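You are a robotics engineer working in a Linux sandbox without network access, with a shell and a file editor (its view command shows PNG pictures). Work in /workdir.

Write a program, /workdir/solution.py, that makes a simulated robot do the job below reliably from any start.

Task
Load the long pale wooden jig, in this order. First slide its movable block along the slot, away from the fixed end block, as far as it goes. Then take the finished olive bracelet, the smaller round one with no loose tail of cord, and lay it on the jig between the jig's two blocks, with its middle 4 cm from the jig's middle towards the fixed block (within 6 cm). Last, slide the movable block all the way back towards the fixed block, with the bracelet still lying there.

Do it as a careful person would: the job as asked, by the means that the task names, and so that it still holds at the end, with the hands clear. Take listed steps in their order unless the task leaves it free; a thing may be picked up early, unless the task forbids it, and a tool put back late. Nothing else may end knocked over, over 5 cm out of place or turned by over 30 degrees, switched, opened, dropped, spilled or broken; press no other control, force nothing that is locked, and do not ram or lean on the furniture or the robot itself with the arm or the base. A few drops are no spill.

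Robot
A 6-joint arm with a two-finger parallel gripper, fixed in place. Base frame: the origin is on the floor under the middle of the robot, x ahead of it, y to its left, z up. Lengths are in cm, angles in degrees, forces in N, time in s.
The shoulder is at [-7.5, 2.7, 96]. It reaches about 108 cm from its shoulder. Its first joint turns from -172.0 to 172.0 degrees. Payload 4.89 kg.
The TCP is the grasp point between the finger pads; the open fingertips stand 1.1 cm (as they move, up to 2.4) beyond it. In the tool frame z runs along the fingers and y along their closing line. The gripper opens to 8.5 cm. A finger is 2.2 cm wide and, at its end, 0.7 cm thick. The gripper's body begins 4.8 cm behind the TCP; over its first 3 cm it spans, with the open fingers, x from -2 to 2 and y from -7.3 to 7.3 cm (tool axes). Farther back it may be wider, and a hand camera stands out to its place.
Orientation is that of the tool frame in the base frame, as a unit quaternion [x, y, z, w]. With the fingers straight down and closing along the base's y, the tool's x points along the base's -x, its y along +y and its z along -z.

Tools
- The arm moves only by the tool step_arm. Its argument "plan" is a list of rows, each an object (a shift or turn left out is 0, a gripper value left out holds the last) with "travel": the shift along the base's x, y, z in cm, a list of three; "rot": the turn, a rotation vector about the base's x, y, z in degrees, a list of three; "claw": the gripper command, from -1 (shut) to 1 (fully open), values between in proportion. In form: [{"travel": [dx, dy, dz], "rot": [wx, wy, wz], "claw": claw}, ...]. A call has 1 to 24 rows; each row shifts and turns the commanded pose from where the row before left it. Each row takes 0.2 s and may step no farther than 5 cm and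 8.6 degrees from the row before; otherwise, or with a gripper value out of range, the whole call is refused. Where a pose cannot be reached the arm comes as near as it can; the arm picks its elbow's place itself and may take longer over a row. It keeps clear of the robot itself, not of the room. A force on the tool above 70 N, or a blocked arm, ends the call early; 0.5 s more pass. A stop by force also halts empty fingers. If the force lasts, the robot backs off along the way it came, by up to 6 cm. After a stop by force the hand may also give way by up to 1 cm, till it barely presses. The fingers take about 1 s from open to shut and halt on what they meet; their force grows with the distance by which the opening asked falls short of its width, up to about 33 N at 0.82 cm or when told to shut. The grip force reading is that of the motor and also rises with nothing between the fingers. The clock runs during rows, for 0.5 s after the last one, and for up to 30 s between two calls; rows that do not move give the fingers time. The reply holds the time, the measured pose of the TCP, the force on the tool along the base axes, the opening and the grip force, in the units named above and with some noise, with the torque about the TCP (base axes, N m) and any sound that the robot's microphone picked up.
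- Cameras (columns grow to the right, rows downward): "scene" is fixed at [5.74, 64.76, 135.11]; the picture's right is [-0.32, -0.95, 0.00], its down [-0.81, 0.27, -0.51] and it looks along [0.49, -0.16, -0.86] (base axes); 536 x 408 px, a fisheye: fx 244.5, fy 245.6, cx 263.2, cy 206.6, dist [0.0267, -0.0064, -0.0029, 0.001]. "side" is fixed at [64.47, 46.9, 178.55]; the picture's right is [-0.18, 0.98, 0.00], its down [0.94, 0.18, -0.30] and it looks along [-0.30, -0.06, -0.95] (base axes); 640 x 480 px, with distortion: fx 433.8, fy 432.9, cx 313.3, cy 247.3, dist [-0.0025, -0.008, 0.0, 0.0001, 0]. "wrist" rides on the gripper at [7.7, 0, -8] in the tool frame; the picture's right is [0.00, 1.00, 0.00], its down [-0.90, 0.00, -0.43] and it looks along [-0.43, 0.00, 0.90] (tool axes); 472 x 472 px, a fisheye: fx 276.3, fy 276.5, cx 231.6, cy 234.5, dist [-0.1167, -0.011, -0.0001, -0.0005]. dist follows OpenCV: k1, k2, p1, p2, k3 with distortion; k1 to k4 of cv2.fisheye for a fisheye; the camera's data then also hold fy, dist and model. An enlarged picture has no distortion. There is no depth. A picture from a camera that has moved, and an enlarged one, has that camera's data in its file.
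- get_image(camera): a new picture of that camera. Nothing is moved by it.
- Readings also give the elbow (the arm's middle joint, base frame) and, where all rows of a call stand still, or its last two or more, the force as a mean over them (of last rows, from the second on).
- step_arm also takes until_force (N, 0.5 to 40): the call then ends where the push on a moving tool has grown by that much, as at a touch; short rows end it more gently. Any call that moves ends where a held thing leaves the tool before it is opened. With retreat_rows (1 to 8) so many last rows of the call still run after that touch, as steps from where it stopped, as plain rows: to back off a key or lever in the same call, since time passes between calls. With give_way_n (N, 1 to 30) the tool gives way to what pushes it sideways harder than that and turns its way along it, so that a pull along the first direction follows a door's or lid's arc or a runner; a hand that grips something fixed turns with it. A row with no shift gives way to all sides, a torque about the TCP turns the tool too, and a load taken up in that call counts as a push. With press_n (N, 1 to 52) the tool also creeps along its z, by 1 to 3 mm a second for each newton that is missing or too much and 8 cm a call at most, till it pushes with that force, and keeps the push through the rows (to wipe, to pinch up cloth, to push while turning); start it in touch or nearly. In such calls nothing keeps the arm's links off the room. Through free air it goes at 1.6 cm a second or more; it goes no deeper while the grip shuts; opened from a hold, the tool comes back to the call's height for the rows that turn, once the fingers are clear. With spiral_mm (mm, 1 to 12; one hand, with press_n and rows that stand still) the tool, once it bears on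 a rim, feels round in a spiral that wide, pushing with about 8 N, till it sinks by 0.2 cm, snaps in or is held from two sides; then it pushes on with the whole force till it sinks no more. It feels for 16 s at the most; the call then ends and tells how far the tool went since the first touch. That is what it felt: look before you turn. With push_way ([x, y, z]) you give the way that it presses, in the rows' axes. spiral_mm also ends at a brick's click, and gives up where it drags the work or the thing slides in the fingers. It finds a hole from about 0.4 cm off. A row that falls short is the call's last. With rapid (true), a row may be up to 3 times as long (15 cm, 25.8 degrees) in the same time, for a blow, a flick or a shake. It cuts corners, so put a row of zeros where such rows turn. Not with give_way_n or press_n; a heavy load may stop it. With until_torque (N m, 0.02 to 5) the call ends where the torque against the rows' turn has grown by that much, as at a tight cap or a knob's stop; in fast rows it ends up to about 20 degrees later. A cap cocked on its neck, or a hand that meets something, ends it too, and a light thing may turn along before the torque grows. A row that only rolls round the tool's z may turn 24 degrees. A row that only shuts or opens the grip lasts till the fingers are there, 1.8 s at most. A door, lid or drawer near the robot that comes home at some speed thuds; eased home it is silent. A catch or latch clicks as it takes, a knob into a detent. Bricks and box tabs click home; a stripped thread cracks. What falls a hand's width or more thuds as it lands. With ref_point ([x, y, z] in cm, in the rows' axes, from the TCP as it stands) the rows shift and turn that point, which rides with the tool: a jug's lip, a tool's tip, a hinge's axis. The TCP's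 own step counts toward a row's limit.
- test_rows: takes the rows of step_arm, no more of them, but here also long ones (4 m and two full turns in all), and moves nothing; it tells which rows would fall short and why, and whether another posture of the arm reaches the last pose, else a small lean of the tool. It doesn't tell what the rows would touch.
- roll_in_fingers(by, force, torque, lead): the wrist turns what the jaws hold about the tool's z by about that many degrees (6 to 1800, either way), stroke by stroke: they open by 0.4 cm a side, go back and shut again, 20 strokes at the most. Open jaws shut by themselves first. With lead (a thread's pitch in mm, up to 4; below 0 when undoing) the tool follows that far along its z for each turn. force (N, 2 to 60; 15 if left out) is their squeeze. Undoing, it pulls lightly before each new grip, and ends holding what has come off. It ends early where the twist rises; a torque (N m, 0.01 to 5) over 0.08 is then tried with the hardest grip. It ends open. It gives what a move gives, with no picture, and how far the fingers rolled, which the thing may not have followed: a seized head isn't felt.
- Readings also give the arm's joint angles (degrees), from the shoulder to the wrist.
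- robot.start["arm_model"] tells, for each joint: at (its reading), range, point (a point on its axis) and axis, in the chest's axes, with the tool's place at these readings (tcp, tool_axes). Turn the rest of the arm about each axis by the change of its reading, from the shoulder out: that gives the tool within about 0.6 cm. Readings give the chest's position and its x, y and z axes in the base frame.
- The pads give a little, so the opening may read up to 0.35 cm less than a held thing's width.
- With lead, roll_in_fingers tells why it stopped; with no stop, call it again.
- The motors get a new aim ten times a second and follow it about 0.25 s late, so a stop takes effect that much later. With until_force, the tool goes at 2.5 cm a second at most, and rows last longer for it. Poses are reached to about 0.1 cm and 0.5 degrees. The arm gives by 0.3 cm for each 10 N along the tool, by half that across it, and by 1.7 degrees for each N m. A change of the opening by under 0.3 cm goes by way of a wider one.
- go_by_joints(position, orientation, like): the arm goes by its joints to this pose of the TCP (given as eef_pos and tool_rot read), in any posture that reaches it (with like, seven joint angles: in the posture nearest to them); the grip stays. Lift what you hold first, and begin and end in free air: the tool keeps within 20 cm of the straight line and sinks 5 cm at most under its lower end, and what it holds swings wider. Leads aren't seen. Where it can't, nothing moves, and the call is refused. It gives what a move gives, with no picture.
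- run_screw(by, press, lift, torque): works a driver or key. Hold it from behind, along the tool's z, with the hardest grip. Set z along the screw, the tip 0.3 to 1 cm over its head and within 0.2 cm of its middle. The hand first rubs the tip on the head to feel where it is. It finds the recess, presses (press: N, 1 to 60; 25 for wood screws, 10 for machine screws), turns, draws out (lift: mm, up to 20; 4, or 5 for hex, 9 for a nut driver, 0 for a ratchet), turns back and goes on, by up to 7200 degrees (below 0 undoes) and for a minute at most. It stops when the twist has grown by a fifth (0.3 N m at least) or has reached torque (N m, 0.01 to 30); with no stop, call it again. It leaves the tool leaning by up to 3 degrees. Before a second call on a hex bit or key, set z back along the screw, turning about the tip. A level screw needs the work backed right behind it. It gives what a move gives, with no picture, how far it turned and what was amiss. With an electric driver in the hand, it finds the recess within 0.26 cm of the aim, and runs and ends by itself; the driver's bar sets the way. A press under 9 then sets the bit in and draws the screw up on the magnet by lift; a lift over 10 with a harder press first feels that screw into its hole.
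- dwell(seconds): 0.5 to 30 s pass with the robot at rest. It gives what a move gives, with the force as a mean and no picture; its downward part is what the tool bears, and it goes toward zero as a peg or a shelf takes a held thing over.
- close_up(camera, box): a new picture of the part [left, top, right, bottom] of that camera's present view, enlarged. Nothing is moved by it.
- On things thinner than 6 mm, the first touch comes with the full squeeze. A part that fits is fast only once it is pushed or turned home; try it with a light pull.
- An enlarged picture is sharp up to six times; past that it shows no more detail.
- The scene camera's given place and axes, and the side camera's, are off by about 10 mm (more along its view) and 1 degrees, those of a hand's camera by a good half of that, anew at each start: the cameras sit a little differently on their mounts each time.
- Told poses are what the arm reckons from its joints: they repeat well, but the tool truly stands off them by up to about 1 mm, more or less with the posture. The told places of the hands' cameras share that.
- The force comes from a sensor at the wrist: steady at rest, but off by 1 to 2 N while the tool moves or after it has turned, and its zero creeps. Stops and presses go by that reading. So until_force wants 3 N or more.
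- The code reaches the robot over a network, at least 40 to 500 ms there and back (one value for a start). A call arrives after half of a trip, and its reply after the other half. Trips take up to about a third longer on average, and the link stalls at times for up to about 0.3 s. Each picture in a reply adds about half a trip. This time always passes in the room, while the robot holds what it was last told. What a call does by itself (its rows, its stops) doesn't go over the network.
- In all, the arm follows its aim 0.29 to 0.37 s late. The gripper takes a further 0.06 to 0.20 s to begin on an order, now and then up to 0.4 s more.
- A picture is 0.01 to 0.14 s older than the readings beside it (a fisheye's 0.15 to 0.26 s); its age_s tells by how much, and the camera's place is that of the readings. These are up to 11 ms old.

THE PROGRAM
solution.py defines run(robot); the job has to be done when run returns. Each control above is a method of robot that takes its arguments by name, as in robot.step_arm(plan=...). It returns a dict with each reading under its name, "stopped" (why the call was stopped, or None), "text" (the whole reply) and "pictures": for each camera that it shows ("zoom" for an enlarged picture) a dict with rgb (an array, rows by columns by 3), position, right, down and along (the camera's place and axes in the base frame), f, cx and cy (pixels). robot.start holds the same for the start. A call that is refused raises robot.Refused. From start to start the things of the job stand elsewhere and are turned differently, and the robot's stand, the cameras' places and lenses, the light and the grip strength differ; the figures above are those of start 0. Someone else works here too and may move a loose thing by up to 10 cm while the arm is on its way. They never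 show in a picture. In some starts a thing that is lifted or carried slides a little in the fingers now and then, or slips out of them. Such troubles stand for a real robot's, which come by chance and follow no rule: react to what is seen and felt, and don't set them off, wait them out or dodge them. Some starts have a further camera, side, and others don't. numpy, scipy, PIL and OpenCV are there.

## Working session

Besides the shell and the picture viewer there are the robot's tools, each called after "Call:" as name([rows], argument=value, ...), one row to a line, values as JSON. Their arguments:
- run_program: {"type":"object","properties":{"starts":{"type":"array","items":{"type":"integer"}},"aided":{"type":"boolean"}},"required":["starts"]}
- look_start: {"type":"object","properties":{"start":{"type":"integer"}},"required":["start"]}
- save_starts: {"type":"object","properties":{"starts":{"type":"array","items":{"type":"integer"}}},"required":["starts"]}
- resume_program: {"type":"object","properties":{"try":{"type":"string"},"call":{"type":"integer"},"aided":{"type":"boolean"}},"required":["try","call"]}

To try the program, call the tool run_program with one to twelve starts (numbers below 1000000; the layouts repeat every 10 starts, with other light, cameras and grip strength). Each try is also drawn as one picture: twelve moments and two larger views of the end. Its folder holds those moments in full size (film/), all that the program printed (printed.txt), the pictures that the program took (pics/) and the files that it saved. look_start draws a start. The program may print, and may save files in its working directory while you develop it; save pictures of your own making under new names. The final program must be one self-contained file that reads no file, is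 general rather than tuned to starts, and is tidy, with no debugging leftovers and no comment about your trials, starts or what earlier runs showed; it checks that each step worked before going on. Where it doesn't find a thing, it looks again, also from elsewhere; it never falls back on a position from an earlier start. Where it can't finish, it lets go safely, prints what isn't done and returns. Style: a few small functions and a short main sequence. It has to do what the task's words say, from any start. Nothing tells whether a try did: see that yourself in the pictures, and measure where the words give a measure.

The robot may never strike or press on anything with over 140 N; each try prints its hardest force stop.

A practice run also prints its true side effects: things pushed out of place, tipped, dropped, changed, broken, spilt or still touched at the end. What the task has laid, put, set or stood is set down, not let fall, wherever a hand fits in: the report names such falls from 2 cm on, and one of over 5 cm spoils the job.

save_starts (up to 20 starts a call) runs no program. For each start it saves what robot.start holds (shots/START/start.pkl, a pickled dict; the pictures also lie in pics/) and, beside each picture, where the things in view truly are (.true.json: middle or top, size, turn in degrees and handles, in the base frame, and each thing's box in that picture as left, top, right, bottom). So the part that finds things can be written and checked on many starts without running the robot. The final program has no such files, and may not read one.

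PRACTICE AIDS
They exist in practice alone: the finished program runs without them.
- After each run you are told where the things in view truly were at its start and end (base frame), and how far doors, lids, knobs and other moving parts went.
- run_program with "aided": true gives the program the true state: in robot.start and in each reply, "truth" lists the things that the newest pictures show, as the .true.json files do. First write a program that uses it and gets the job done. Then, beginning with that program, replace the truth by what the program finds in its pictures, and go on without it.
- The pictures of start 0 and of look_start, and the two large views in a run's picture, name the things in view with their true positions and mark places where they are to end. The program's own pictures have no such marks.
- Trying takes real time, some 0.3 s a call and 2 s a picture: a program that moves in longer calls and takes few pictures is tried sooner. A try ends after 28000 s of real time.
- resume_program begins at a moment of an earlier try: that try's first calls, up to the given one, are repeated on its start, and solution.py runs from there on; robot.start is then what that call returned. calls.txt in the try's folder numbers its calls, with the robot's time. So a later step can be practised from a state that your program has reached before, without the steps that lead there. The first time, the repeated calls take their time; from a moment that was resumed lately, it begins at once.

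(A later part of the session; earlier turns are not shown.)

```bash
cd /workdir && cat my/core.py
```

```text
"""Load the bracelet jig: open its slider, lay the finished bracelet on it, shut the slider."""
from typing import NamedTuple

import cv2
import numpy as np
from scipy import ndimage
from scipy.optimize import minimize
from scipy.spatial.transform import Rotation

# Lengths in cm. On the jig, u runs from its middle away from the fixed block, v across it.
TABLE = 75.0
BOARD = TABLE + 1.8
JIG_HALF_LENGTH, JIG_HALF_WIDTH = 17.0, 4.2
SLOT_MIDDLE, SLOT_HALF_LENGTH = 6.0, 5.3
BLOCK_HALF_THICKNESS, BLOCK_WIDTH = 1.2, 4.8
FIXED_BLOCK, SHUT, OPEN = -14.0, 2.0, 10.0
RING_RADIUS, RING_HALF_HEIGHT = 4.65, 1.0
RING_LONGEST_RADIUS = 5.2  # The unfinished bracelet is a larger oval.
RING_PLACE = -4.9  # The nearest to 4 cm that leaves room for the shut slider.

LOOK_Z = TABLE + 18  # The hand clears everything on the table at this height.
LOOK_REACH = 86.0
CAMERA_TILT = 25.0
GRASP_HEIGHT = 2.8  # Of the TCP over a surface that the shut fingertips just clear.
CARRY_LIFT = 4.0
WIDE, NARROW = 8.5, 3.6


class Failure(Exception):
    """A step cannot be finished."""


class Jig(NamedTuple):
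    centre: np.ndarray
    yaw: float
    scale: float = 1.0  # Its apparent size over its true size.
    slider: float = np.nan

    def point(self, u, v=0.0):
        return self.centre + offset(self.yaw, u, v)

    def local(self, xy):
        return components(self.yaw, xy - self.centre)

    def covers(self, xy, margin=0.0):
        u, v = self.local(xy)
        return (abs(u) < JIG_HALF_LENGTH + margin) & (abs(v) < JIG_HALF_WIDTH + margin)


class Ring(NamedTuple):
    centre: np.ndarray
    band: np.ndarray  # Points round the middle line of its band.
    picture: dict


# ---------------------------------------------------------------- plane geometry

def heading(yaw):
    return np.stack([np.cos(np.radians(yaw)), np.sin(np.radians(yaw))], -1)


def offset(yaw, ahead, left):
    return np.multiply.outer(ahead, heading(yaw)) + np.multiply.outer(left, heading(yaw + 90))


def components(yaw, xy):
    return xy @ heading(yaw), xy @ heading(yaw + 90)


def bearing(xy):
    return np.degrees(np.arctan2(xy[1], xy[0]))


def distance(a, b):
    return np.linalg.norm(a - b, axis=-1)


def wrap(angle):
    return (angle + 180) % 360 - 180


def square(centre, half, cell):
    """A grid of points; its columns run along x and its rows along y."""
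    steps = cell * np.arange(-round(half / cell), round(half / cell) + 1)
    return np.stack(np.meshgrid(steps, steps), -1) + centre


# ---------------------------------------------------------------- seeing

def sample(pic, xy, z):
    """The colours that a picture shows at a grid of points of height z; black outside it."""
    ray = np.dstack([xy, np.full(xy.shape[:2], z)]) - pic["position"]
    x, y, depth = ray @ pic["right"], ray @ pic["down"], ray @ pic["along"]
    off_axis = np.hypot(x, y) + 1e-9
    angle = np.minimum(np.arctan2(off_axis, depth), 1.3)
    k = pic.get("dist", np.zeros(4))
    if pic.get("model") == "fisheye":
        radius = angle * np.polyval([k[3], k[2], k[1], k[0], 1], angle ** 2)
    else:
        radius = np.tan(angle) * np.polyval([k[1], k[0], 1], np.minimum(np.tan(angle), 1.2) ** 2)
    column = pic["cx"] + pic["f"] * radius * x / off_axis
    row = pic["cy"] + pic.get("fy", pic["f"]) * radius * y / off_axis
    return cv2.remap(np.float32(pic["rgb"]), np.float32(column), np.float32(row), cv2.INTER_LINEAR)


def greenness(rgb):
    """Rises from the orange table over the pale board and the white ruler to olive cord."""
    return np.log((rgb[..., 1] + 8) / (rgb[..., 0] + 8))


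def darkness(rgb, cell):
    """From 0 to 1: how much darker than their ground things narrower than 3 cm are."""
    red = ndimage.gaussian_filter(rgb[..., 0], 0.7)
    ground = ndimage.grey_closing(red, size=round(3 / cell))
    return (ground - red) / np.maximum(ground, 70)


def match(image, template, grain):
    """The template's correlation round each pixel; added grain keeps faint matches low."""
    image = np.pad(image, [(n // 2, n // 2) for n in template.shape], "edge")
    image[::2] += grain
    return cv2.matchTemplate(np.float32(image), np.float32(template), cv2.TM_CCOEFF_NORMED)


def jig_pattern(u, v):
    """The jig's greenness from above: a board with a ruler along one edge."""
    def box(inside_u, inside_v):
        return np.clip(0.5 + np.minimum(inside_u, inside_v) / 0.4, 0, 1)
    board = box(JIG_HALF_LENGTH - abs(u), JIG_HALF_WIDTH - abs(v))
    return board + 1.2 * box(15 - abs(u), 0.75 - abs(v + 3.35))


def spot_jigs(pic):
    """(score, rough pose) of what looks most like the jig in a picture, if anything does."""
    cell = 0.5
    template = jig_pattern(*np.meshgrid(np.arange(-19, 19.1, cell), np.arange(-6, 6.1, cell)))
    grid = square(0, 120, cell)
    rgb = sample(pic, grid, BOARD)
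    top = np.where(rgb[..., 0] > 70, greenness(rgb), -0.2)
    found = []
    for yaw in range(-180, 180, 3):
        turn = cv2.getRotationMatrix2D((len(top) // 2,) * 2, yaw, 1)
        turned = cv2.warpAffine(top, turn, top.shape, borderValue=-0.2)
        _, score, _, (column, row) = cv2.minMaxLoc(match(turned, template, 0.02))
        found.append((score, Jig(offset(yaw, *grid[row, column]), yaw)))
    best = max(found, key=lambda item: item[0])
    return [best] if best[0] > 0.62 else []


def fit_jig(pic, rough):
    """The jig's exact pose and its slider's place near a rough pose, or None."""
    u, v = np.meshgrid(np.arange(-16.5, 18.6, 0.15), np.arange(-5.6, 5.7, 0.15))
    pattern = jig_pattern(u, v)

    def colours(pose):
        return sample(pic, pose[:2] + pose[3] * offset(pose[2], u, v), BOARD)

    def mismatch(pose):
        return -np.corrcoef(greenness(colours(pose))[lit], pattern[lit])[0, 1]

    first = np.array([*rough.centre, rough.yaw, 1.0])
    red = colours(first)[..., 0]
    lit = ndimage.minimum_filter(red, 7) > max(0.45 * np.median(red), 30)
    if lit.mean() < 0.6:
        return None
    simplex = np.vstack([first, first + np.diag([0.5, 0.5, 2, 0.02])])
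    fit = minimize(mismatch, first, method="Nelder-Mead",
                   options={"initial_simplex": simplex, "xatol": 0.005})
    jig = Jig(fit.x[:2], *fit.x[2:])
    jig = jig._replace(slider=read_slider(pic, jig))
    return jig if fit.fun < -0.8 and abs(jig.scale - 1) < 0.12 and np.isfinite(jig.slider) else None


def slot_shows(pic, jig, along):
    """For each u, whether the dark slot is seen there."""
    u, v = np.meshgrid(along, np.linspace(-1.5, 1.5, 31))
    red = sample(pic, jig.point(jig.scale * u, jig.scale * v), BOARD)[..., 0]
    red = ndimage.uniform_filter1d(red, 5, axis=0)
    return red[12:19].min(0) < 0.68 * (red[0] + red[-1]) / 2


def read_slider(pic, jig):
    """The slider's u, from the longer stretch of slot beside it as seen from over the slot."""
    cell = 0.05
    along = np.arange(-SLOT_HALF_LENGTH - 0.3, SLOT_HALF_LENGTH + 0.31, cell)
    stretches, count = ndimage.label(slot_shows(pic, jig, SLOT_MIDDLE + along))
    if not count:
        return np.nan
    longest = along[stretches == 1 + np.bincount(stretches)[1:].argmax()]
    shift = max(cell * len(longest) - SLOT_HALF_LENGTH + BLOCK_HALF_THICKNESS, 0)
    return SLOT_MIDDLE - np.sign(longest.mean()) * shift


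def jig_stayed(pic, jig):
    """Whether a picture from close by shows the slot's free end where it was."""
    outward = -1 if jig.slider > SHUT + 2 else 1
    end, near = SLOT_MIDDLE + outward * SLOT_HALF_LENGTH, outward * np.linspace(0.7, 1.3, 4)
    return slot_shows(pic, jig, end - near).all() and not slot_shows(pic, jig, end + near).all()


def spot_rings(pic):
    """(score, middle) of each dark ring of about the bracelet's size in a picture."""
    cell = 0.25
    grid = square(0, 110, cell)
    template = np.exp(-((distance(square(0, 6.5, cell), 0) - RING_RADIUS) / 0.8) ** 2)
    score = match(darkness(sample(pic, grid, TABLE + RING_HALF_HEIGHT), cell), template, 0.05)
    peaks = (score == ndimage.maximum_filter(score, 25)) & (score > 0.4)
    return sorted(zip(score[peaks], grid[peaks]), key=lambda item: -item[0])


def trace_ring(pic, centre, floor):
    """The finished bracelet, if it lies about there: a thick, closed, small and olive band."""
    cell = 0.1
    grid = square(centre, 10, cell)
    rgb = sample(pic, grid, floor + RING_HALF_HEIGHT)
    thick = ndimage.gaussian_filter(darkness(rgb, cell), 0.3 / cell)

    def at(image, xy):
        return ndimage.map_coordinates(image, ((xy - grid[0, 0]) / cell).T[::-1], order=1).T

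    angles = np.arange(0, 360, 5)
    rays, shifts = heading(angles), np.arange(-1.5, 1.55, cell)
    waves = np.column_stack([np.ones(len(angles)), rays, heading(2 * angles), heading(3 * angles)])
    radii = np.full(len(angles), RING_RADIUS)
    for spread in (2.0, 1.5, 1.0, 1.0):
        profiles = at(thick, centre + (radii[:, None] + shifts)[..., None] * rays[:, None])
        ridge = radii + shifts[(profiles * np.exp(-(shifts / spread) ** 2)).argmax(1)]
        weights = profiles.max(1) + 0.02
        shape = np.linalg.lstsq(waves * weights[:, None], ridge * weights, rcond=None)[0]
        radii = waves @ shape
    ring = Ring(centre + shape[1:3], centre + radii[:, None] * rays, pic)
    hole = (ring.centre + ring.band) / 2
    closed = np.percentile(at(thick, ring.band), 15) > 0.38
    small = shape[0] > RING_RADIUS - 0.4 and shape[0] + np.hypot(*shape[3:5]) < RING_LONGEST_RADIUS
    olive = np.median(at(greenness(rgb), ring.band)) > np.median(at(greenness(rgb), hole)) + 0.05
    return ring if closed and small and olive else None


def see_ring(pic, jig):
    """The finished bracelet in a close picture, on the table or on the jig, or None."""
    for _, centre in spot_rings(pic):
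        if distance(centre, pic["position"][:2]) < 28:
            floors = (BOARD, (TABLE + BOARD) / 2, TABLE) if jig.covers(centre, 5) else (TABLE,)
            rings = [ring for floor in floors if (ring := trace_ring(pic, centre, floor))]
            if rings:
                return rings[0] if jig.covers(centre) else rings[-1]
    return None


def ring_stayed(pic, ring, floor):
    """Whether a picture from close by is dark where the bracelet's band was."""
    circles = ring.centre + np.multiply.outer([0.9, 1.0, 1.1, 1.5], ring.band - ring.centre)
    red = sample(pic, circles, floor + RING_HALF_HEIGHT)[..., 0]
    return np.mean(red[:3].min(0) < 0.55 * np.percentile(red[3], 85)) > 0.8


def choose_pinch(arm, ring, jig):
    """(point, yaw) at which to pinch the band, clear of its knot, loose cord and tall things."""
    cell = 0.15
    grid = square(ring.centre, 21, cell)
    rgb = sample(ring.picture, grid, floor_under(ring.centre, jig) + RING_HALF_HEIGHT)
    red = rgb[..., 0]
    dark = (red < 0.45 * np.percentile(red, 75)) & (red > 8)
    bulky = ndimage.grey_opening(np.uint8(dark), size=round(3 / cell)) > 0
    for block in (FIXED_BLOCK, jig.slider):
        bulky |= distance(grid, jig.point(block)) < 3
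    step_up = jig.covers(grid) & ~jig.covers(ring.centre)

    def cost(pinch):
        point, yaw = pinch
        ahead, left = components(yaw, grid - point)
        tips = (abs(ahead) < 1.9) & (abs(abs(left) - 1.9) < 1.0)
        hand = (abs(ahead) < 4.5) & (abs(left) < 8) | (abs(ahead + 7) < 5) & (abs(left) < 4)
        return (10 * (dark | bulky | step_up)[tips].mean() + 30 * bulky[hand].mean()
                + 0.03 * max(distance(point, arm.axis) - LOOK_REACH + 2, 0) ** 2
                + 0.002 * abs(wrap(yaw - arm.yaw)))

    tangents = np.roll(ring.band, -2, 0) - np.roll(ring.band, 2, 0)
    return min(((point, bearing(way * tangent)) for point, tangent in zip(ring.band, tangents)
                for way in (1, -1)), key=cost)


def floor_under(xy, jig):
    return BOARD if jig.covers(xy) else TABLE


# ---------------------------------------------------------------- moving

class Arm:
    """The arm with its fingers down. Yaw is the way in which the hand's camera faces."""

    def __init__(self, robot):
        self.robot, self.now = robot, robot.start
        self.axis = np.array(robot.start["arm_model"]["point"][0][:2])
        self.camera_shift = np.zeros(3)

    @property
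    def xy(self):
        return np.array(self.now["eef_pos"][:2])

    @property
    def z(self):
        return self.now["eef_pos"][2]

    @property
    def yaw(self):
        return bearing(Rotation.from_quat(self.now["tool_rot"]).apply([0, 1, 0])) - 90

    @property
    def pitch(self):
        fingers = Rotation.from_quat(self.now["tool_rot"]).apply([0, 0, 1])
        return bearing([-fingers[2], -fingers[:2] @ heading(self.yaw)])

    def step(self, rows, **stops):
        """Run rows; False if something stopped them."""
        for first in range(0, len(rows), 24):
            self.now = self.robot.step_arm(plan=rows[first:first + 24], **stops)
            if self.now["stopped"]:
                return False
        return True

    def move(self, xy, z, yaw=None, pitch=0.0, pace=4.0, held=(0.0, 0.0), **stops):
        """Take the TCP, or the point held (ahead, left) of it, straight to a pose; True if there."""
        start = self.xy + offset(self.yaw, *held)
        turn = 0.0 if yaw is None else wrap(yaw - self.yaw)
        swing = wrap(bearing(xy - self.axis) - bearing(start - self.axis))
        last_joint = self.now["joint angles"][-1] + swing - turn
        turn += last_joint - wrap(last_joint)
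        first = np.array([*start, self.z, self.yaw, self.pitch])
        last = np.array([*xy, z, self.yaw + turn, pitch])
        count = 1 + int(max(distance(first[:3], last[:3]) / pace, distance(first[3:], last[3:]) / 7))
        path = np.linspace(first, last, count + 1)
        path[:, :2] -= offset(path[:, 3], *held)
        turns = Rotation.from_euler("ZY", path[:, 3:], degrees=True)
        rots = (turns[1:] * turns[:-1].inv()).as_rotvec(degrees=True)
        rows = [{"travel": travel.tolist(), "rot": rot.tolist()}
                for travel, rot in zip(np.diff(path[:, :3], axis=0), rots)]
        return self.step(rows, **stops) and distance(path[-1, :3], self.now["eef_pos"]) < 0.8

    def hover(self, xy, yaw, pitch=0.0, z=LOOK_Z):
        """Go high over a place, or as near to it as the arm reaches there."""
        if self.z < LOOK_Z - 2:
            self.move(self.within_reach(self.xy, LOOK_REACH + 3), LOOK_Z)
        self.move(self.within_reach(xy, LOOK_REACH), z, yaw, pitch)

    def within_reach(self, xy, reach):
        return self.axis + np.clip(distance(xy, self.axis), 35, reach) * heading(bearing(xy - self.axis))

    def lower(self, z):
        """Go down gently; False if the hand touched something on the way."""
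        return self.move(self.xy, z, pace=0.3, until_force=4)

    def grip(self, width):
        self.step([{"claw": 2 * width / WIDE - 1}])

    def holds(self, least, most):
        return least < self.now["grip_width"] < most and self.now["grasp_force"] > 5

    def look(self):
        """A steady picture from the hand's camera, with that camera's place corrected."""
        self.now = self.robot.dwell(seconds=0.5)
        pic = self.robot.get_image(camera="wrist")["pictures"]["wrist"]
        return {**pic, "position": pic["position"] + camera_axes(pic) @ self.camera_shift}

    def look_around(self):
        fixed = [name for name in self.robot.start["pictures"] if name != "wrist"]
        return [self.look()] + [self.robot.get_image(camera=name)["pictures"][name] for name in fixed]


def camera_axes(pic):
    return np.column_stack([pic["right"], pic["down"], pic["along"]])


# ---------------------------------------------------------------- finding

def search(arm, name, spot, confirm):
    """Take a close look at what the cameras suggest, from here and then from round about."""
    facing = bearing(arm.xy - arm.axis)
    for swing in (None, None, 0, -35, -70, 0, 35, 70):
        if swing is not None:
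            arm.hover(arm.axis + 66 * heading(facing + swing), facing + swing, z=TABLE + 37)
        guesses = [guess for pic in arm.look_around() for guess in spot(pic)]
        for _, guess in sorted(guesses, key=lambda item: -item[0])[:3]:
            if found := confirm(guess):
                return found
    raise Failure(f"the {name} was not found")


def view_jig(arm, jig, turn=0):
    """Look straight down on the slot. Gives the picture, and the jig in it or None."""
    for _ in range(3):
        aim = jig
        arm.hover(aim.point(SLOT_MIDDLE) + 4.4 * heading(aim.yaw + turn), aim.yaw + turn, CAMERA_TILT)
        pic = arm.look()
        rough = next((guess for _, guess in spot_jigs(pic)), aim)
        fitted = fit_jig(pic, rough)
        jig = fitted or rough
        if distance(jig.point(SLOT_MIDDLE), aim.point(SLOT_MIDDLE)) < 1.5:
            break
    return pic, fitted


def find_jig(arm, last_seen=None):
    def confirm(guess):
        return view_jig(arm, guess)[1]
    return last_seen and confirm(last_seen) or search(arm, "jig", spot_jigs, confirm)


def find_ring(arm, jig):
    def confirm(guess):
        yaw = bearing(guess - arm.axis)
        arm.hover(guess + 3 * heading(yaw), yaw)
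        return see_ring(arm.look(), jig)
    return search(arm, "finished bracelet", spot_rings, confirm)


def calibrate(arm, jig):
    """Find how the hand's camera sits on its mount from views of the jig at right angles."""
    for _ in range(3):
        across = np.copysign(90, wrap(bearing(jig.centre - arm.axis) - jig.yaw))
        views = [view_jig(arm, jig, turn) for turn in (0, across, 0)]
        if all(seen for _, seen in views):
            terms = np.vstack([np.hstack([camera_axes(pic), -np.eye(3, 2)]) for pic, _ in views])
            misses = np.hstack([[0, 0, BOARD] - middle_by_size(pic, seen) for pic, seen in views])
            solution = np.linalg.lstsq(terms, misses, rcond=None)[0]
            if abs(terms @ solution - misses).max() < 0.6:
                arm.camera_shift = solution[:3]
                return jig._replace(centre=solution[3:])
        jig = find_jig(arm, jig)
    raise Failure("the views of the jig do not agree")


def middle_by_size(pic, jig):
    """Where the board's middle is in space, going by how large it looks."""
    return pic["position"] + (np.append(jig.centre, BOARD) - pic["position"]) / jig.scale


# ---------------------------------------------------------------- the steps

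def push_slider(arm, jig, stop):
    """Grip the slider by its ends and take it just past a stop, where the loose jig gives."""
    if (arm.move(jig.point(jig.slider), BOARD + 8, jig.yaw) and jig_stayed(arm.look(), jig)
            and arm.lower(BOARD + GRASP_HEIGHT) and jig_stayed(arm.look(), jig)):
        arm.grip(0)
        if arm.holds(BLOCK_WIDTH - 0.5, BLOCK_WIDTH + 0.4):
            stroke = stop - jig.slider + 0.35 * np.sign(stop - SLOT_MIDDLE)
            count = 2 + int(abs(stroke) / 0.4)
            arm.step([{"travel": [*(stroke / count * heading(jig.yaw)), 0.0]}] * count, until_force=20)
        arm.grip(WIDE)


def slide_to(arm, jig, stop):
    jig = find_jig(arm, jig)
    for _ in range(4):
        push_slider(arm, jig, stop)
        jig = find_jig(arm, jig)
        if abs(jig.slider - stop) < 0.25:
            return jig
    raise Failure("the movable block does not reach the end of its slot")


def holds_ring(arm):
    return arm.holds(0.4, 2.4)


def pick_ring(arm, jig):
    """Pinch the bracelet's band. Gives its middle (ahead, left) of the TCP, or None."""
    ring = find_ring(arm, jig)
    point, yaw = choose_pinch(arm, ring, jig)
    arm.grip(NARROW)
    arm.hover(point, yaw)
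    again = see_ring(arm.look(), jig)
    if not again or distance(again.centre, ring.centre) > 1.5:
        return None
    point = again.band[distance(again.band - again.centre, point - ring.centre).argmin()]
    floor = floor_under(again.centre, jig)
    if not (arm.move(point, floor + 9.5, yaw) and ring_stayed(arm.look(), again, floor)):
        return None
    if not arm.lower(floor + GRASP_HEIGHT):
        if arm.z > floor + GRASP_HEIGHT + 1.0 and not jig.covers(point, 3):
            return None
        arm.move(arm.xy, arm.z + 0.5)
    if not ring_stayed(arm.look(), again, floor):
        return None
    arm.grip(0)
    return components(arm.yaw, again.centre - point) if holds_ring(arm) else None


def carry_ring(arm, jig, held):
    """Carry the bracelet low, alongside the jig and in between its blocks; False if it is lost."""
    centre = arm.xy + offset(arm.yaw, *held)
    u, v = jig.local(centre)
    lane = np.copysign(11.5, v)
    yaw = jig.yaw + 180  # The fingers end beside the blocks' line and the camera over the slot.
    low, high = (floor + GRASP_HEIGHT + CARRY_LIFT for floor in (TABLE, BOARD))
    if jig.covers(centre, RING_RADIUS + 1):
        route = [(centre, high + 2, None), (jig.point(RING_PLACE), high + 2, yaw)]
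    else:
        route = [(centre, low, None), (jig.point(np.clip(u, -26, 26), lane), low, None),
                 (jig.point(RING_PLACE, lane), low, yaw), (jig.point(RING_PLACE), high, yaw)]
    return all(arm.move(*pose, pace=2.5, held=held) and holds_ring(arm) for pose in route)


def let_go(arm):
    """Set down what the fingers carry, open them and rise clear."""
    if holds_ring(arm):
        arm.lower(TABLE + GRASP_HEIGHT - 0.2)
    arm.grip(min(arm.now["grip_width"] + 2.5, WIDE))
    arm.hover(arm.xy, arm.yaw)
    arm.grip(WIDE)


def ring_in_place(arm, jig):
    ring = see_ring(arm.look(), jig)
    return bool(ring) and distance(ring.centre, jig.point(RING_PLACE)) < 2.2


def lay_ring(arm, jig):
    for _ in range(8):
        held = pick_ring(arm, jig)
        arrived = held and carry_ring(arm, jig, held)
        if arrived and not jig_stayed(arm.look(), jig):
            print("JIG MOVED DURING CARRY")
        let_go(arm)
        if arrived:
            jig = find_jig(arm, jig)
            if ring_in_place(arm, jig):
                return jig
    raise Failure("the bracelet could not be laid between the blocks")


def run(robot):
    arm = Arm(robot)
    steps = ["slide the block open", "lay the bracelet on the jig", "slide the block back"]
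    done = 0
    try:
        arm.grip(WIDE)
        jig = calibrate(arm, find_jig(arm))
        for _ in range(2):
            jig, done = slide_to(arm, jig, OPEN), 1
            jig, done = lay_ring(arm, jig), 2
            jig, done = slide_to(arm, jig, SHUT), 0
            if ring_in_place(arm, jig):
                print("Done: the bracelet lies on the jig and the block is slid back.")
                return
        raise Failure("the bracelet did not stay between the blocks")
    except (Failure, robot.Refused) as trouble:
        print(f"Not done: {', '.join(steps[done:])} ({trouble}).")
        let_go(arm)
```

```bash
cd /workdir && cat my/debug_tail.py; cat my/build.sh; cat my/lib.py; ls runs | tail -20
```

```text
# ---- development logging
import sys as _sys
_T = {}
_LOG = open('log.txt', 'w')
def _p(*a):
    print(*a, file=_LOG); _LOG.flush()
def _s(x):
    if isinstance(x, Ring): return f'Ring{np.round(x.centre, 2)}'
    if isinstance(x, Jig): return f'Jig{np.round(x.centre, 2)} yaw {x.yaw:.1f} sc {x.scale:.3f} sl {x.slider:.2f}'
    if isinstance(x, dict): return 'pic'
    if isinstance(x, (tuple, list)): return '(' + ', '.join(_s(y) for y in x) + ')'
    if isinstance(x, (float, np.ndarray)): return str(np.round(x, 2))
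    return str(x)
def _tr():
    return ' '.join(f"{n[:8]}{_T[n]['centre']} {_T[n].get('yaw', _T[n].get('now'))}/{_T[n].get('tilt', '')}" for n in ('bracelet jig', 'jig slider', 'finished olive bracelet') if n in _T)
_N = {}
def _wrap(name):
    f = globals()[name]
    def g(*a, **k):
        r = f(*a, **k); _N[name] = _N.get(name, 0) + 1
        _p(name, '->', _s(r), '   TRUE ' + _tr() if _T else '')
        return r
    globals()[name] = g
for _n in 'view_jig calibrate see_ring choose_pinch pick_ring carry_ring let_go push_slider ring_in_place jig_stayed ring_stayed'.split(): _wrap(_n)
class _R:
    def __init__(s, r):
        s.r = r; s.start = dict(r.start); s.Refused = r.Refused
        if NOSIDE: s.start['pictures'] = {k: v for k, v in r.start['pictures'].items() if k not in NOSIDE}
    def __getattr__(s, n):
        def g(**k):
            o = getattr(s.r, n)(**k)
            t = o.get('truth')
            if t: _T.update({x['name']: x for x in (t['things'] if isinstance(t, dict) else t)})
            if n == 'step_arm':
                ex = {a: b for a, b in o.items() if 'reach' in a or 'sound' in a or 'heard' in a}
                _p('   step', len(k['plan']), 't', o['time'], o['eef_pos'], 'j6', o['joint angles'][-1], 'F', o['contact_force'], 'w', o['grip_width'], o['grasp_force'], (o['stopped'] or '')[:70], ex or '')
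            return o
        return g
_run = run
def run(robot):
    _run(_R(robot))
    print({k: _N.get(k) for k in ('push_slider', 'pick_ring', 'carry_ring', 'view_jig')})
#!/bin/bash
cd /workdir; cat my/core.py my/debug_tail.py > solution.py; echo "NOSIDE = ${1:-()}" >> solution.py; python3 -m py_compile solution.py
import numpy as np, cv2, pickle, json
from PIL import Image
def project(pic, pts):
    d = np.asarray(pts, float) - pic['position']
    x, y, z = d @ pic['right'], d @ pic['down'], d @ pic['along']
    if pic.get('model') == 'fisheye':
        r = np.hypot(x, y) + 1e-9; t = np.arctan2(r, z); k = pic['dist']
        s = t * (1 + k[0]*t**2 + k[1]*t**4 + k[2]*t**6 + k[3]*t**8) / r
        ok = t < 1.2
    else:
        z = np.maximum(z, 1e-3); s = 1 / z; r2 = (x*x + y*y) / z**2; ok = r2 < 1.5
        if 'dist' in pic:
            k = pic['dist']; s = s * (1 + k[0]*r2 + k[1]*r2**2)
    return np.where(ok, pic['cx'] + pic['f']*x*s, -9), np.where(ok, pic['cy'] + pic.get('fy', pic['f'])*y*s, -9)
def ortho(pic, c, yaw, hw, hh, z, res):
    a = np.radians(yaw); u = np.array([np.cos(a), np.sin(a), 0]); v = np.array([-np.sin(a), np.cos(a), 0])
    U, V = np.meshgrid(np.arange(-hw, hw+1e-6, res), np.arange(hh, -hh-1e-6, -res))
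    P = np.array([c[0], c[1], z]) + U[..., None]*u + V[..., None]*v
    x, y = project(pic, P)
    return cv2.remap(pic['rgb'], x.astype('f4'), y.astype('f4'), cv2.INTER_CUBIC)
def pk(path):
    return list(pickle.load(open(path, 'rb'))['pictures'].values())[0]
def png(path):
    p = {k: (np.array(v) if isinstance(v, list) else v) for k, v in json.load(open(path[:-4] + '.json')).items()}
    p['rgb'] = np.array(Image.open(path).convert('RGB')); return p
def grid(im, hw, hh, res):
    im = im.copy()
    for k in range(-int(hw), int(hw)+1):
        for l in range(-int(hh), int(hh)+1):
            cv2.circle(im, (round((k+hw)/res), round((hh-l)/res)), 2 if k%5==0 and l%5==0 else 0, (255,0,0) if k%5==0 and l%5==0 else (0,0,255), -1)
    return im
005_start4
005_start5
006_start20
006_start21
006_start22
006_start23
006_start24
006_start25
006_start26
006_start27
006_start28
006_start29
007_start30
007_start31
007_start32
007_start33
007_start34
007_start35
007_start36
007_start37
```

View /workdir/runs/007_start31/film.png

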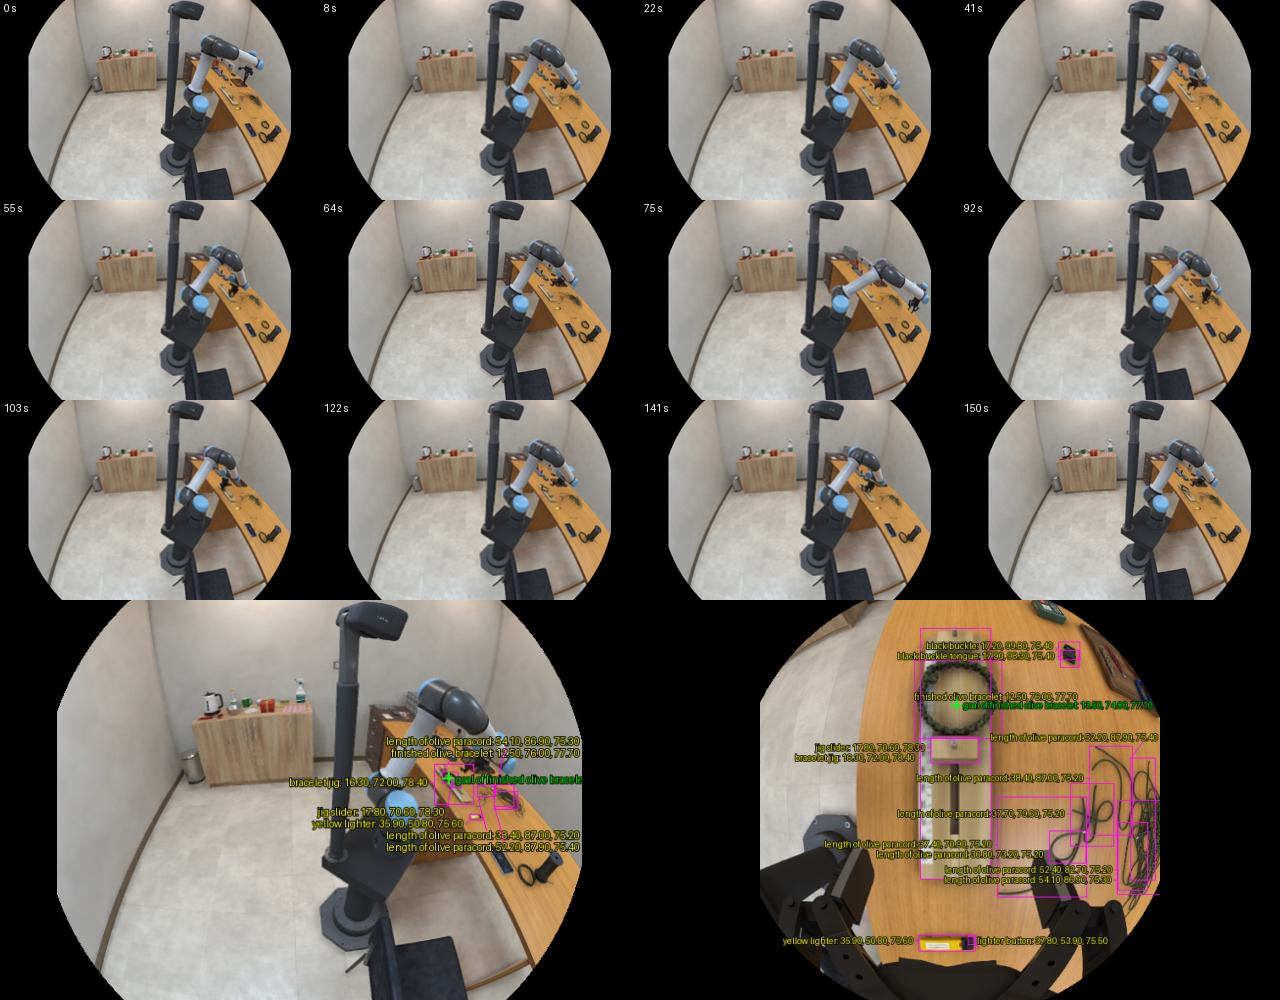

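View /workdir/start0/pics/000_side.png

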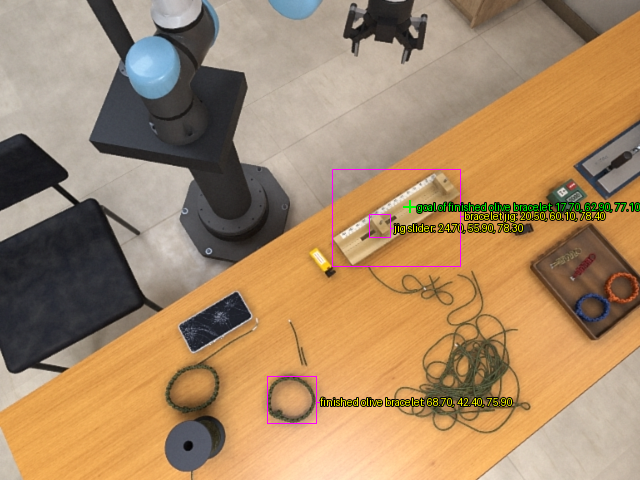

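```bash
cd /workdir && cat runs/007_start31/log.txt | cut -c1-170; ls runs/007_start31 runs/007_start31/pics
```

```text
   step 1 t 1.0 [30.26, 53.94, 106.24] j6 52.7 F [0.0, 0.4, 0.0] w 8.52 0.1  
   step 8 t 6.6 [27.89, 59.9, 92.97] j6 93.6 F [0.6, -1.5, -2.8] w 8.52 0.0  
view_jig -> (pic, Jig[20.36 66.99] yaw -45.3 sc 1.019 sl 6.00)    TRUE bracelet[20.5, 67.2, 78.4] -45.0/0 jig slid[24.7, 62.9, 78.3] 4.0/ finished[72.1, 47.5, 75.9] -176.
   step 1 t 10.0 [27.64, 59.55, 92.96] j6 93.7 F [0.6, -1.2, -3.6] w 8.52 0.0  
view_jig -> (pic, Jig[20.36 67.01] yaw -45.3 sc 1.018 sl 6.00)    TRUE bracelet[20.5, 67.2, 78.4] -45.0/0 jig slid[24.7, 62.9, 78.3] 4.0/ finished[72.1, 47.5, 75.9] -176.
   step 13 t 15.9 [27.62, 65.79, 93.02] j6 12.6 F [-0.7, 1.6, 1.1] w 8.52 0.0  
view_jig -> (pic, Jig[20.81 67.08] yaw -45.3 sc 1.017 sl 6.00)    TRUE bracelet[20.5, 67.2, 78.4] -45.0/0 jig slid[24.7, 62.9, 78.3] 4.0/ finished[72.1, 47.5, 75.9] -176.
   step 13 t 21.6 [27.65, 59.59, 92.99] j6 93.9 F [0.4, -1.2, -3.5] w 8.52 0.1  
view_jig -> (pic, Jig[20.36 66.99] yaw -45.3 sc 1.019 sl 6.00)    TRUE bracelet[20.5, 67.2, 78.4] -45.0/0 jig slid[24.7, 62.9, 78.3] 4.0/ finished[72.1, 47.5, 75.9] -176.
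calibrate -> Jig[20.61 67.18] yaw -45.3 sc 1.019 sl 6.00    TRUE bracelet[20.5, 67.2, 78.4] -45.0/0 jig slid[24.7, 62.9, 78.3] 4.0/ finished[72.1, 47.5, 75.9] -176.0/0
   step 1 t 25.0 [27.95, 59.82, 93.0] j6 94.0 F [0.4, -1.6, -3.0] w 8.52 0.1  
view_jig -> (pic, Jig[20.62 67.2 ] yaw -45.3 sc 1.000 sl 6.00)    TRUE bracelet[20.5, 67.2, 78.4] -45.0/0 jig slid[24.7, 62.9, 78.3] 4.0/ finished[72.1, 47.5, 75.9] -176.
   step 4 t 29.0 [24.8, 62.88, 84.81] j6 106.7 F [0.4, -2.2, -2.3] w 8.52 0.1  
jig_stayed -> False    TRUE bracelet[16.2, 71.9, 78.4] -45.0/0 jig slid[20.5, 67.7, 78.3] 4.0/ finished[72.1, 47.5, 75.9] -176.0/0
push_slider -> None    TRUE bracelet[16.2, 71.9, 78.4] -45.0/0 jig slid[20.5, 67.7, 78.3] 4.0/ finished[72.1, 47.5, 75.9] -176.0/0
   step 3 t 32.0 [24.79, 62.91, 92.97] j6 106.5 F [0.6, -1.4, -2.5] w 8.52 0.2  
   step 4 t 33.7 [27.95, 59.76, 93.03] j6 93.9 F [0.3, -1.3, -3.2] w 8.52 0.1  
   step 2 t 37.2 [23.71, 64.54, 92.98] j6 100.5 F [0.9, -1.4, -3.5] w 8.52 0.1  
view_jig -> (pic, Jig[16.41 71.88] yaw -45.1 sc 0.998 sl 6.00)    TRUE bracelet[16.2, 71.9, 78.4] -45.0/0 jig slid[20.5, 67.7, 78.3] 4.0/ finished[72.1, 47.5, 75.9] -176.
   step 4 t 41.2 [20.68, 67.59, 84.8] j6 111.5 F [0.4, -1.6, -1.6] w 8.52 0.1  
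jig_stayed -> True    TRUE bracelet[16.2, 71.9, 78.4] -45.0/0 jig slid[20.5, 67.7, 78.3] 4.0/ finished[72.1, 47.5, 75.9] -176.0/0
   step 18 t 47.3 [20.68, 67.62, 79.59] j6 111.5 F [0.0, 0.0, -0.1] w 8.52 0.2  
jig_stayed -> True    TRUE bracelet[16.2, 71.9, 78.4] -45.0/0 jig slid[20.5, 67.7, 78.3] 4.0/ finished[72.1, 47.5, 75.9] -176.0/0
   step 1 t 51.5 [20.64, 67.61, 79.64] j6 111.6 F [-1.5, -2.6, 3.7] w 4.8 34.9  
   step 12 t 54.8 [23.7, 64.51, 79.63] j6 108.0 F [-3.4, -0.1, 3.9] w 4.8 35.0  
   step 1 t 56.9 [23.74, 64.48, 79.63] j6 107.9 F [-0.6, 0.0, -0.5] w 8.52 0.1  
push_slider -> None    TRUE bracelet[16.5, 71.6, 78.4] -45.0/0 jig slid[23.6, 64.6, 78.3] 8.0/ finished[72.1, 47.5, 75.9] -176.0/0
   step 4 t 58.6 [23.8, 64.45, 92.94] j6 107.9 F [-0.3, 0.0, -0.9] w 8.52 0.1  
   step 4 t 60.3 [23.78, 64.53, 93.09] j6 100.1 F [-0.6, 0.1, -1.2] w 8.52 0.0  
view_jig -> (pic, Jig[16.68 71.58] yaw -45.0 sc 0.999 sl 9.95)    TRUE bracelet[16.5, 71.6, 78.4] -45.0/0 jig slid[23.6, 64.6, 78.3] 8.0/ finished[72.1, 47.5, 75.9] -176.
   step 14 t 68.4 [75.19, 48.99, 92.9] j6 -8.7 F [-1.0, 3.0, 3.6] w 8.52 0.1  
see_ring -> Ring[72.07 47.24]    TRUE bracelet[16.5, 71.6, 78.4] -45.0/0 jig slid[23.6, 64.6, 78.3] 8.0/ finished[72.1, 47.5, 75.9] -176.0/0
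choose_pinch -> ([68.3  49.38], 55.19)    TRUE bracelet[16.5, 71.6, 78.4] -45.0/0 jig slid[23.6, 64.6, 78.3] 8.0/ finished[72.1, 47.5, 75.9] -176.0/0
   step 1 t 72.1 [75.15, 49.02, 92.88] j6 -8.6 F [-1.0, 3.3, 3.9] w 3.63 0.1  
   step 3 t 73.6 [68.25, 49.39, 92.97] j6 -26.2 F [-0.9, 4.0, 4.7] w 3.63 0.1  
see_ring -> Ring[71.9  47.14]    TRUE bracelet[16.5, 71.6, 78.4] -45.0/0 jig slid[23.6, 64.6, 78.3] 8.0/ finished[72.1, 47.5, 75.9] -176.0/0
   step 3 t 76.7 [68.36, 49.46, 84.53] j6 -26.6 F [-0.9, 3.8, 4.9] w 3.63 0.0  
ring_stayed -> True    TRUE bracelet[16.5, 71.6, 78.4] -45.0/0 jig slid[23.6, 64.6, 78.3] 8.0/ finished[72.1, 47.5, 75.9] -176.0/0
   step 23 t 83.8 [68.32, 49.43, 77.84] j6 -26.7 F [0.3, 0.0, 0.0] w 3.63 0.0  
ring_stayed -> True    TRUE bracelet[16.5, 71.6, 78.4] -45.0/0 jig slid[23.6, 64.6, 78.3] 8.0/ finished[72.1, 47.5, 75.9] -176.0/0
   step 1 t 87.0 [68.32, 49.43, 77.84] j6 -26.7 F [0.2, 0.0, -0.1] w 0.87 36.1  
pick_ring -> (0.19, -4.31)    TRUE bracelet[16.5, 71.6, 78.4] -45.0/0 jig slid[23.6, 64.6, 78.3] 8.0/ finished[72.3, 47.7, 75.9] -172.0/0
   step 2 t 88.3 [68.32, 49.46, 81.86] j6 -26.6 F [0.4, -0.3, -0.8] w 0.87 36.1  
   step 13 t 91.8 [39.61, 63.64, 81.77] j6 -3.9 F [0.4, -0.1, -0.8] w 0.87 35.5  
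   step 13 t 95.4 [18.42, 79.96, 81.85] j6 -63.0 F [0.3, 1.7, 2.3] w 0.87 36.2  
   step 5 t 97.3 [10.33, 71.8, 83.52] j6 -59.2 F [0.0, 2.0, 2.4] w 0.87 35.8  
carry_ring -> True    TRUE bracelet[16.5, 71.6, 78.4] -45.0/0 jig slid[23.6, 64.6, 78.3] 8.0/ finished[12.7, 75.6, 81.7] -91.0/1
jig_stayed -> True    TRUE bracelet[16.5, 71.6, 78.4] -45.0/0 jig slid[23.6, 64.6, 78.3] 8.0/ finished[12.7, 75.6, 81.7] -91.0/1
   step 20 t 102.8 [10.34, 71.9, 79.53] j6 -59.1 F [0.2, -0.1, 0.8] w 0.87 36.1 stopped in row 16: the force on the tool changed by as much as was ask 
   step 1 t 104.2 [10.34, 71.9, 79.53] j6 -59.1 F [0.3, -0.1, 0.1] w 3.33 0.1  
   step 4 t 105.9 [10.31, 71.89, 93.01] j6 -59.1 F [-0.1, -0.4, -0.6] w 3.36 0.2  
   step 1 t 107.0 [10.31, 71.88, 93.03] j6 -59.1 F [-0.2, 0.0, -0.6] w 3.36 0.1  
   step 1 t 109.0 [10.34, 71.9, 93.01] j6 -59.2 F [0.0, 0.1, -0.5] w 8.49 0.0  
let_go -> None    TRUE bracelet[16.5, 71.6, 78.4] -45.0/0 jig slid[23.6, 64.6, 78.3] 8.0/ finished[12.7, 75.6, 77.7] -91.0/0
   step 24 t 114.6 [23.11, 64.74, 92.97] j6 86.1 F [0.6, -5.2, -8.1] w 8.49 0.1  
   step 2 t 116.0 [24.17, 64.05, 93.02] j6 99.4 F [0.9, -5.9, -9.0] w 8.49 0.1  
view_jig -> (pic, Jig[16.66 71.6 ] yaw -45.0 sc 0.998 sl 9.95)    TRUE bracelet[16.5, 71.6, 78.4] -45.0/0 jig slid[23.6, 64.6, 78.3] 8.0/ finished[12.7, 75.6, 77.7] -91.0
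see_ring -> Ring[13.29 75.4 ]    TRUE bracelet[16.5, 71.6, 78.4] -45.0/0 jig slid[23.6, 64.6, 78.3] 8.0/ finished[12.7, 75.6, 77.7] -91.0/0
ring_in_place -> True    TRUE bracelet[16.5, 71.6, 78.4] -45.0/0 jig slid[23.6, 64.6, 78.3] 8.0/ finished[12.7, 75.6, 77.7] -91.0/0
   step 1 t 121.2 [23.95, 64.27, 93.0] j6 99.6 F [1.0, -6.2, -8.7] w 8.49 0.1  
view_jig -> (pic, Jig[16.64 71.6 ] yaw -45.0 sc 0.998 sl 9.95)    TRUE bracelet[16.5, 71.6, 78.4] -45.0/0 jig slid[23.6, 64.6, 78.3] 8.0/ finished[12.7, 75.6, 77.7] -91.0
   step 4 t 125.4 [23.74, 64.56, 84.86] j6 108.3 F [1.2, -6.3, -7.1] w 8.49 0.1  
jig_stayed -> True    TRUE bracelet[16.5, 71.6, 78.4] -45.0/0 jig slid[23.6, 64.6, 78.3] 8.0/ finished[12.7, 75.6, 77.7] -91.0/0
   step 18 t 131.5 [23.72, 64.58, 79.61] j6 108.3 F [0.2, 0.3, 0.2] w 8.49 0.1  
jig_stayed -> True    TRUE bracelet[16.5, 71.6, 78.4] -45.0/0 jig slid[23.6, 64.6, 78.3] 8.0/ finished[12.7, 75.6, 77.7] -91.0/0
   step 1 t 135.6 [23.7, 64.57, 79.63] j6 108.3 F [0.5, 0.2, -0.1] w 4.83 35.5  
   step 22 t 140.9 [17.84, 70.53, 79.64] j6 114.9 F [-1.1, -2.2, 0.8] w 4.8 35.1  
   step 1 t 142.6 [17.82, 70.53, 79.64] j6 114.9 F [0.0, -0.3, 0.0] w 8.52 0.2  
push_slider -> None    TRUE bracelet[16.3, 72.0, 78.4] -45.0/0 jig slid[17.8, 70.6, 78.3] -0.0/ finished[12.5, 76.0, 77.7] -91.0/0
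   step 4 t 144.3 [17.78, 70.51, 92.94] j6 115.0 F [-0.1, 0.0, -0.4] w 8.52 0.0  
   step 4 t 146.2 [23.99, 64.22, 93.06] j6 99.8 F [-0.3, 0.7, -1.6] w 8.52 0.1  
view_jig -> (pic, Jig[16.47 72.01] yaw -45.2 sc 0.999 sl 2.10)    TRUE bracelet[16.3, 72.0, 78.4] -45.0/0 jig slid[17.8, 70.6, 78.3] -0.0/ finished[12.5, 76.0, 77.7] -91.
see_ring -> Ring[13.1  75.81]    TRUE bracelet[16.3, 72.0, 78.4] -45.0/0 jig slid[17.8, 70.6, 78.3] -0.0/ finished[12.5, 76.0, 77.7] -91.0/0
ring_in_place -> True    TRUE bracelet[16.3, 72.0, 78.4] -45.0/0 jig slid[17.8, 70.6, 78.3] -0.0/ finished[12.5, 76.0, 77.7] -91.0/0
runs/007_start31:
calls.txt
film
film.png
log.txt
pics
printed.txt
solution.py

runs/007_start31/pics:
000_scene.json
000_scene.png
000_side.json
000_side.png
000_wrist.json
000_wrist.png
003_wrist.json
003_wrist.png
004_scene.json
004_scene.png
008_wrist.json
008_wrist.png
011_wrist.json
011_wrist.png
015_wrist.json
015_wrist.png
019_wrist.json
019_wrist.png
022_wrist.json
022_wrist.png
026_wrist.json
026_wrist.png
031_wrist.json
031_wrist.png
034_wrist.json
034_wrist.png
038_wrist.json
038_wrist.png
042_wrist.json
042_wrist.png
051_wrist.json
051_wrist.png
053_wrist.json
053_wrist.png
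054_scene.json
054_scene.png
058_wrist.json
058_wrist.png
063_wrist.json
063_wrist.png
066_wrist.json
066_wrist.png
070_wrist.json
070_wrist.png
079_wrist.json
079_wrist.png
091_wrist.json
091_wrist.png
093_wrist.json
093_wrist.png
097_wrist.json
097_wrist.png
100_wrist.json
100_wrist.png
104_wrist.json
104_wrist.png
112_wrist.json
112_wrist.png
115_wrist.json
115_wrist.png
```

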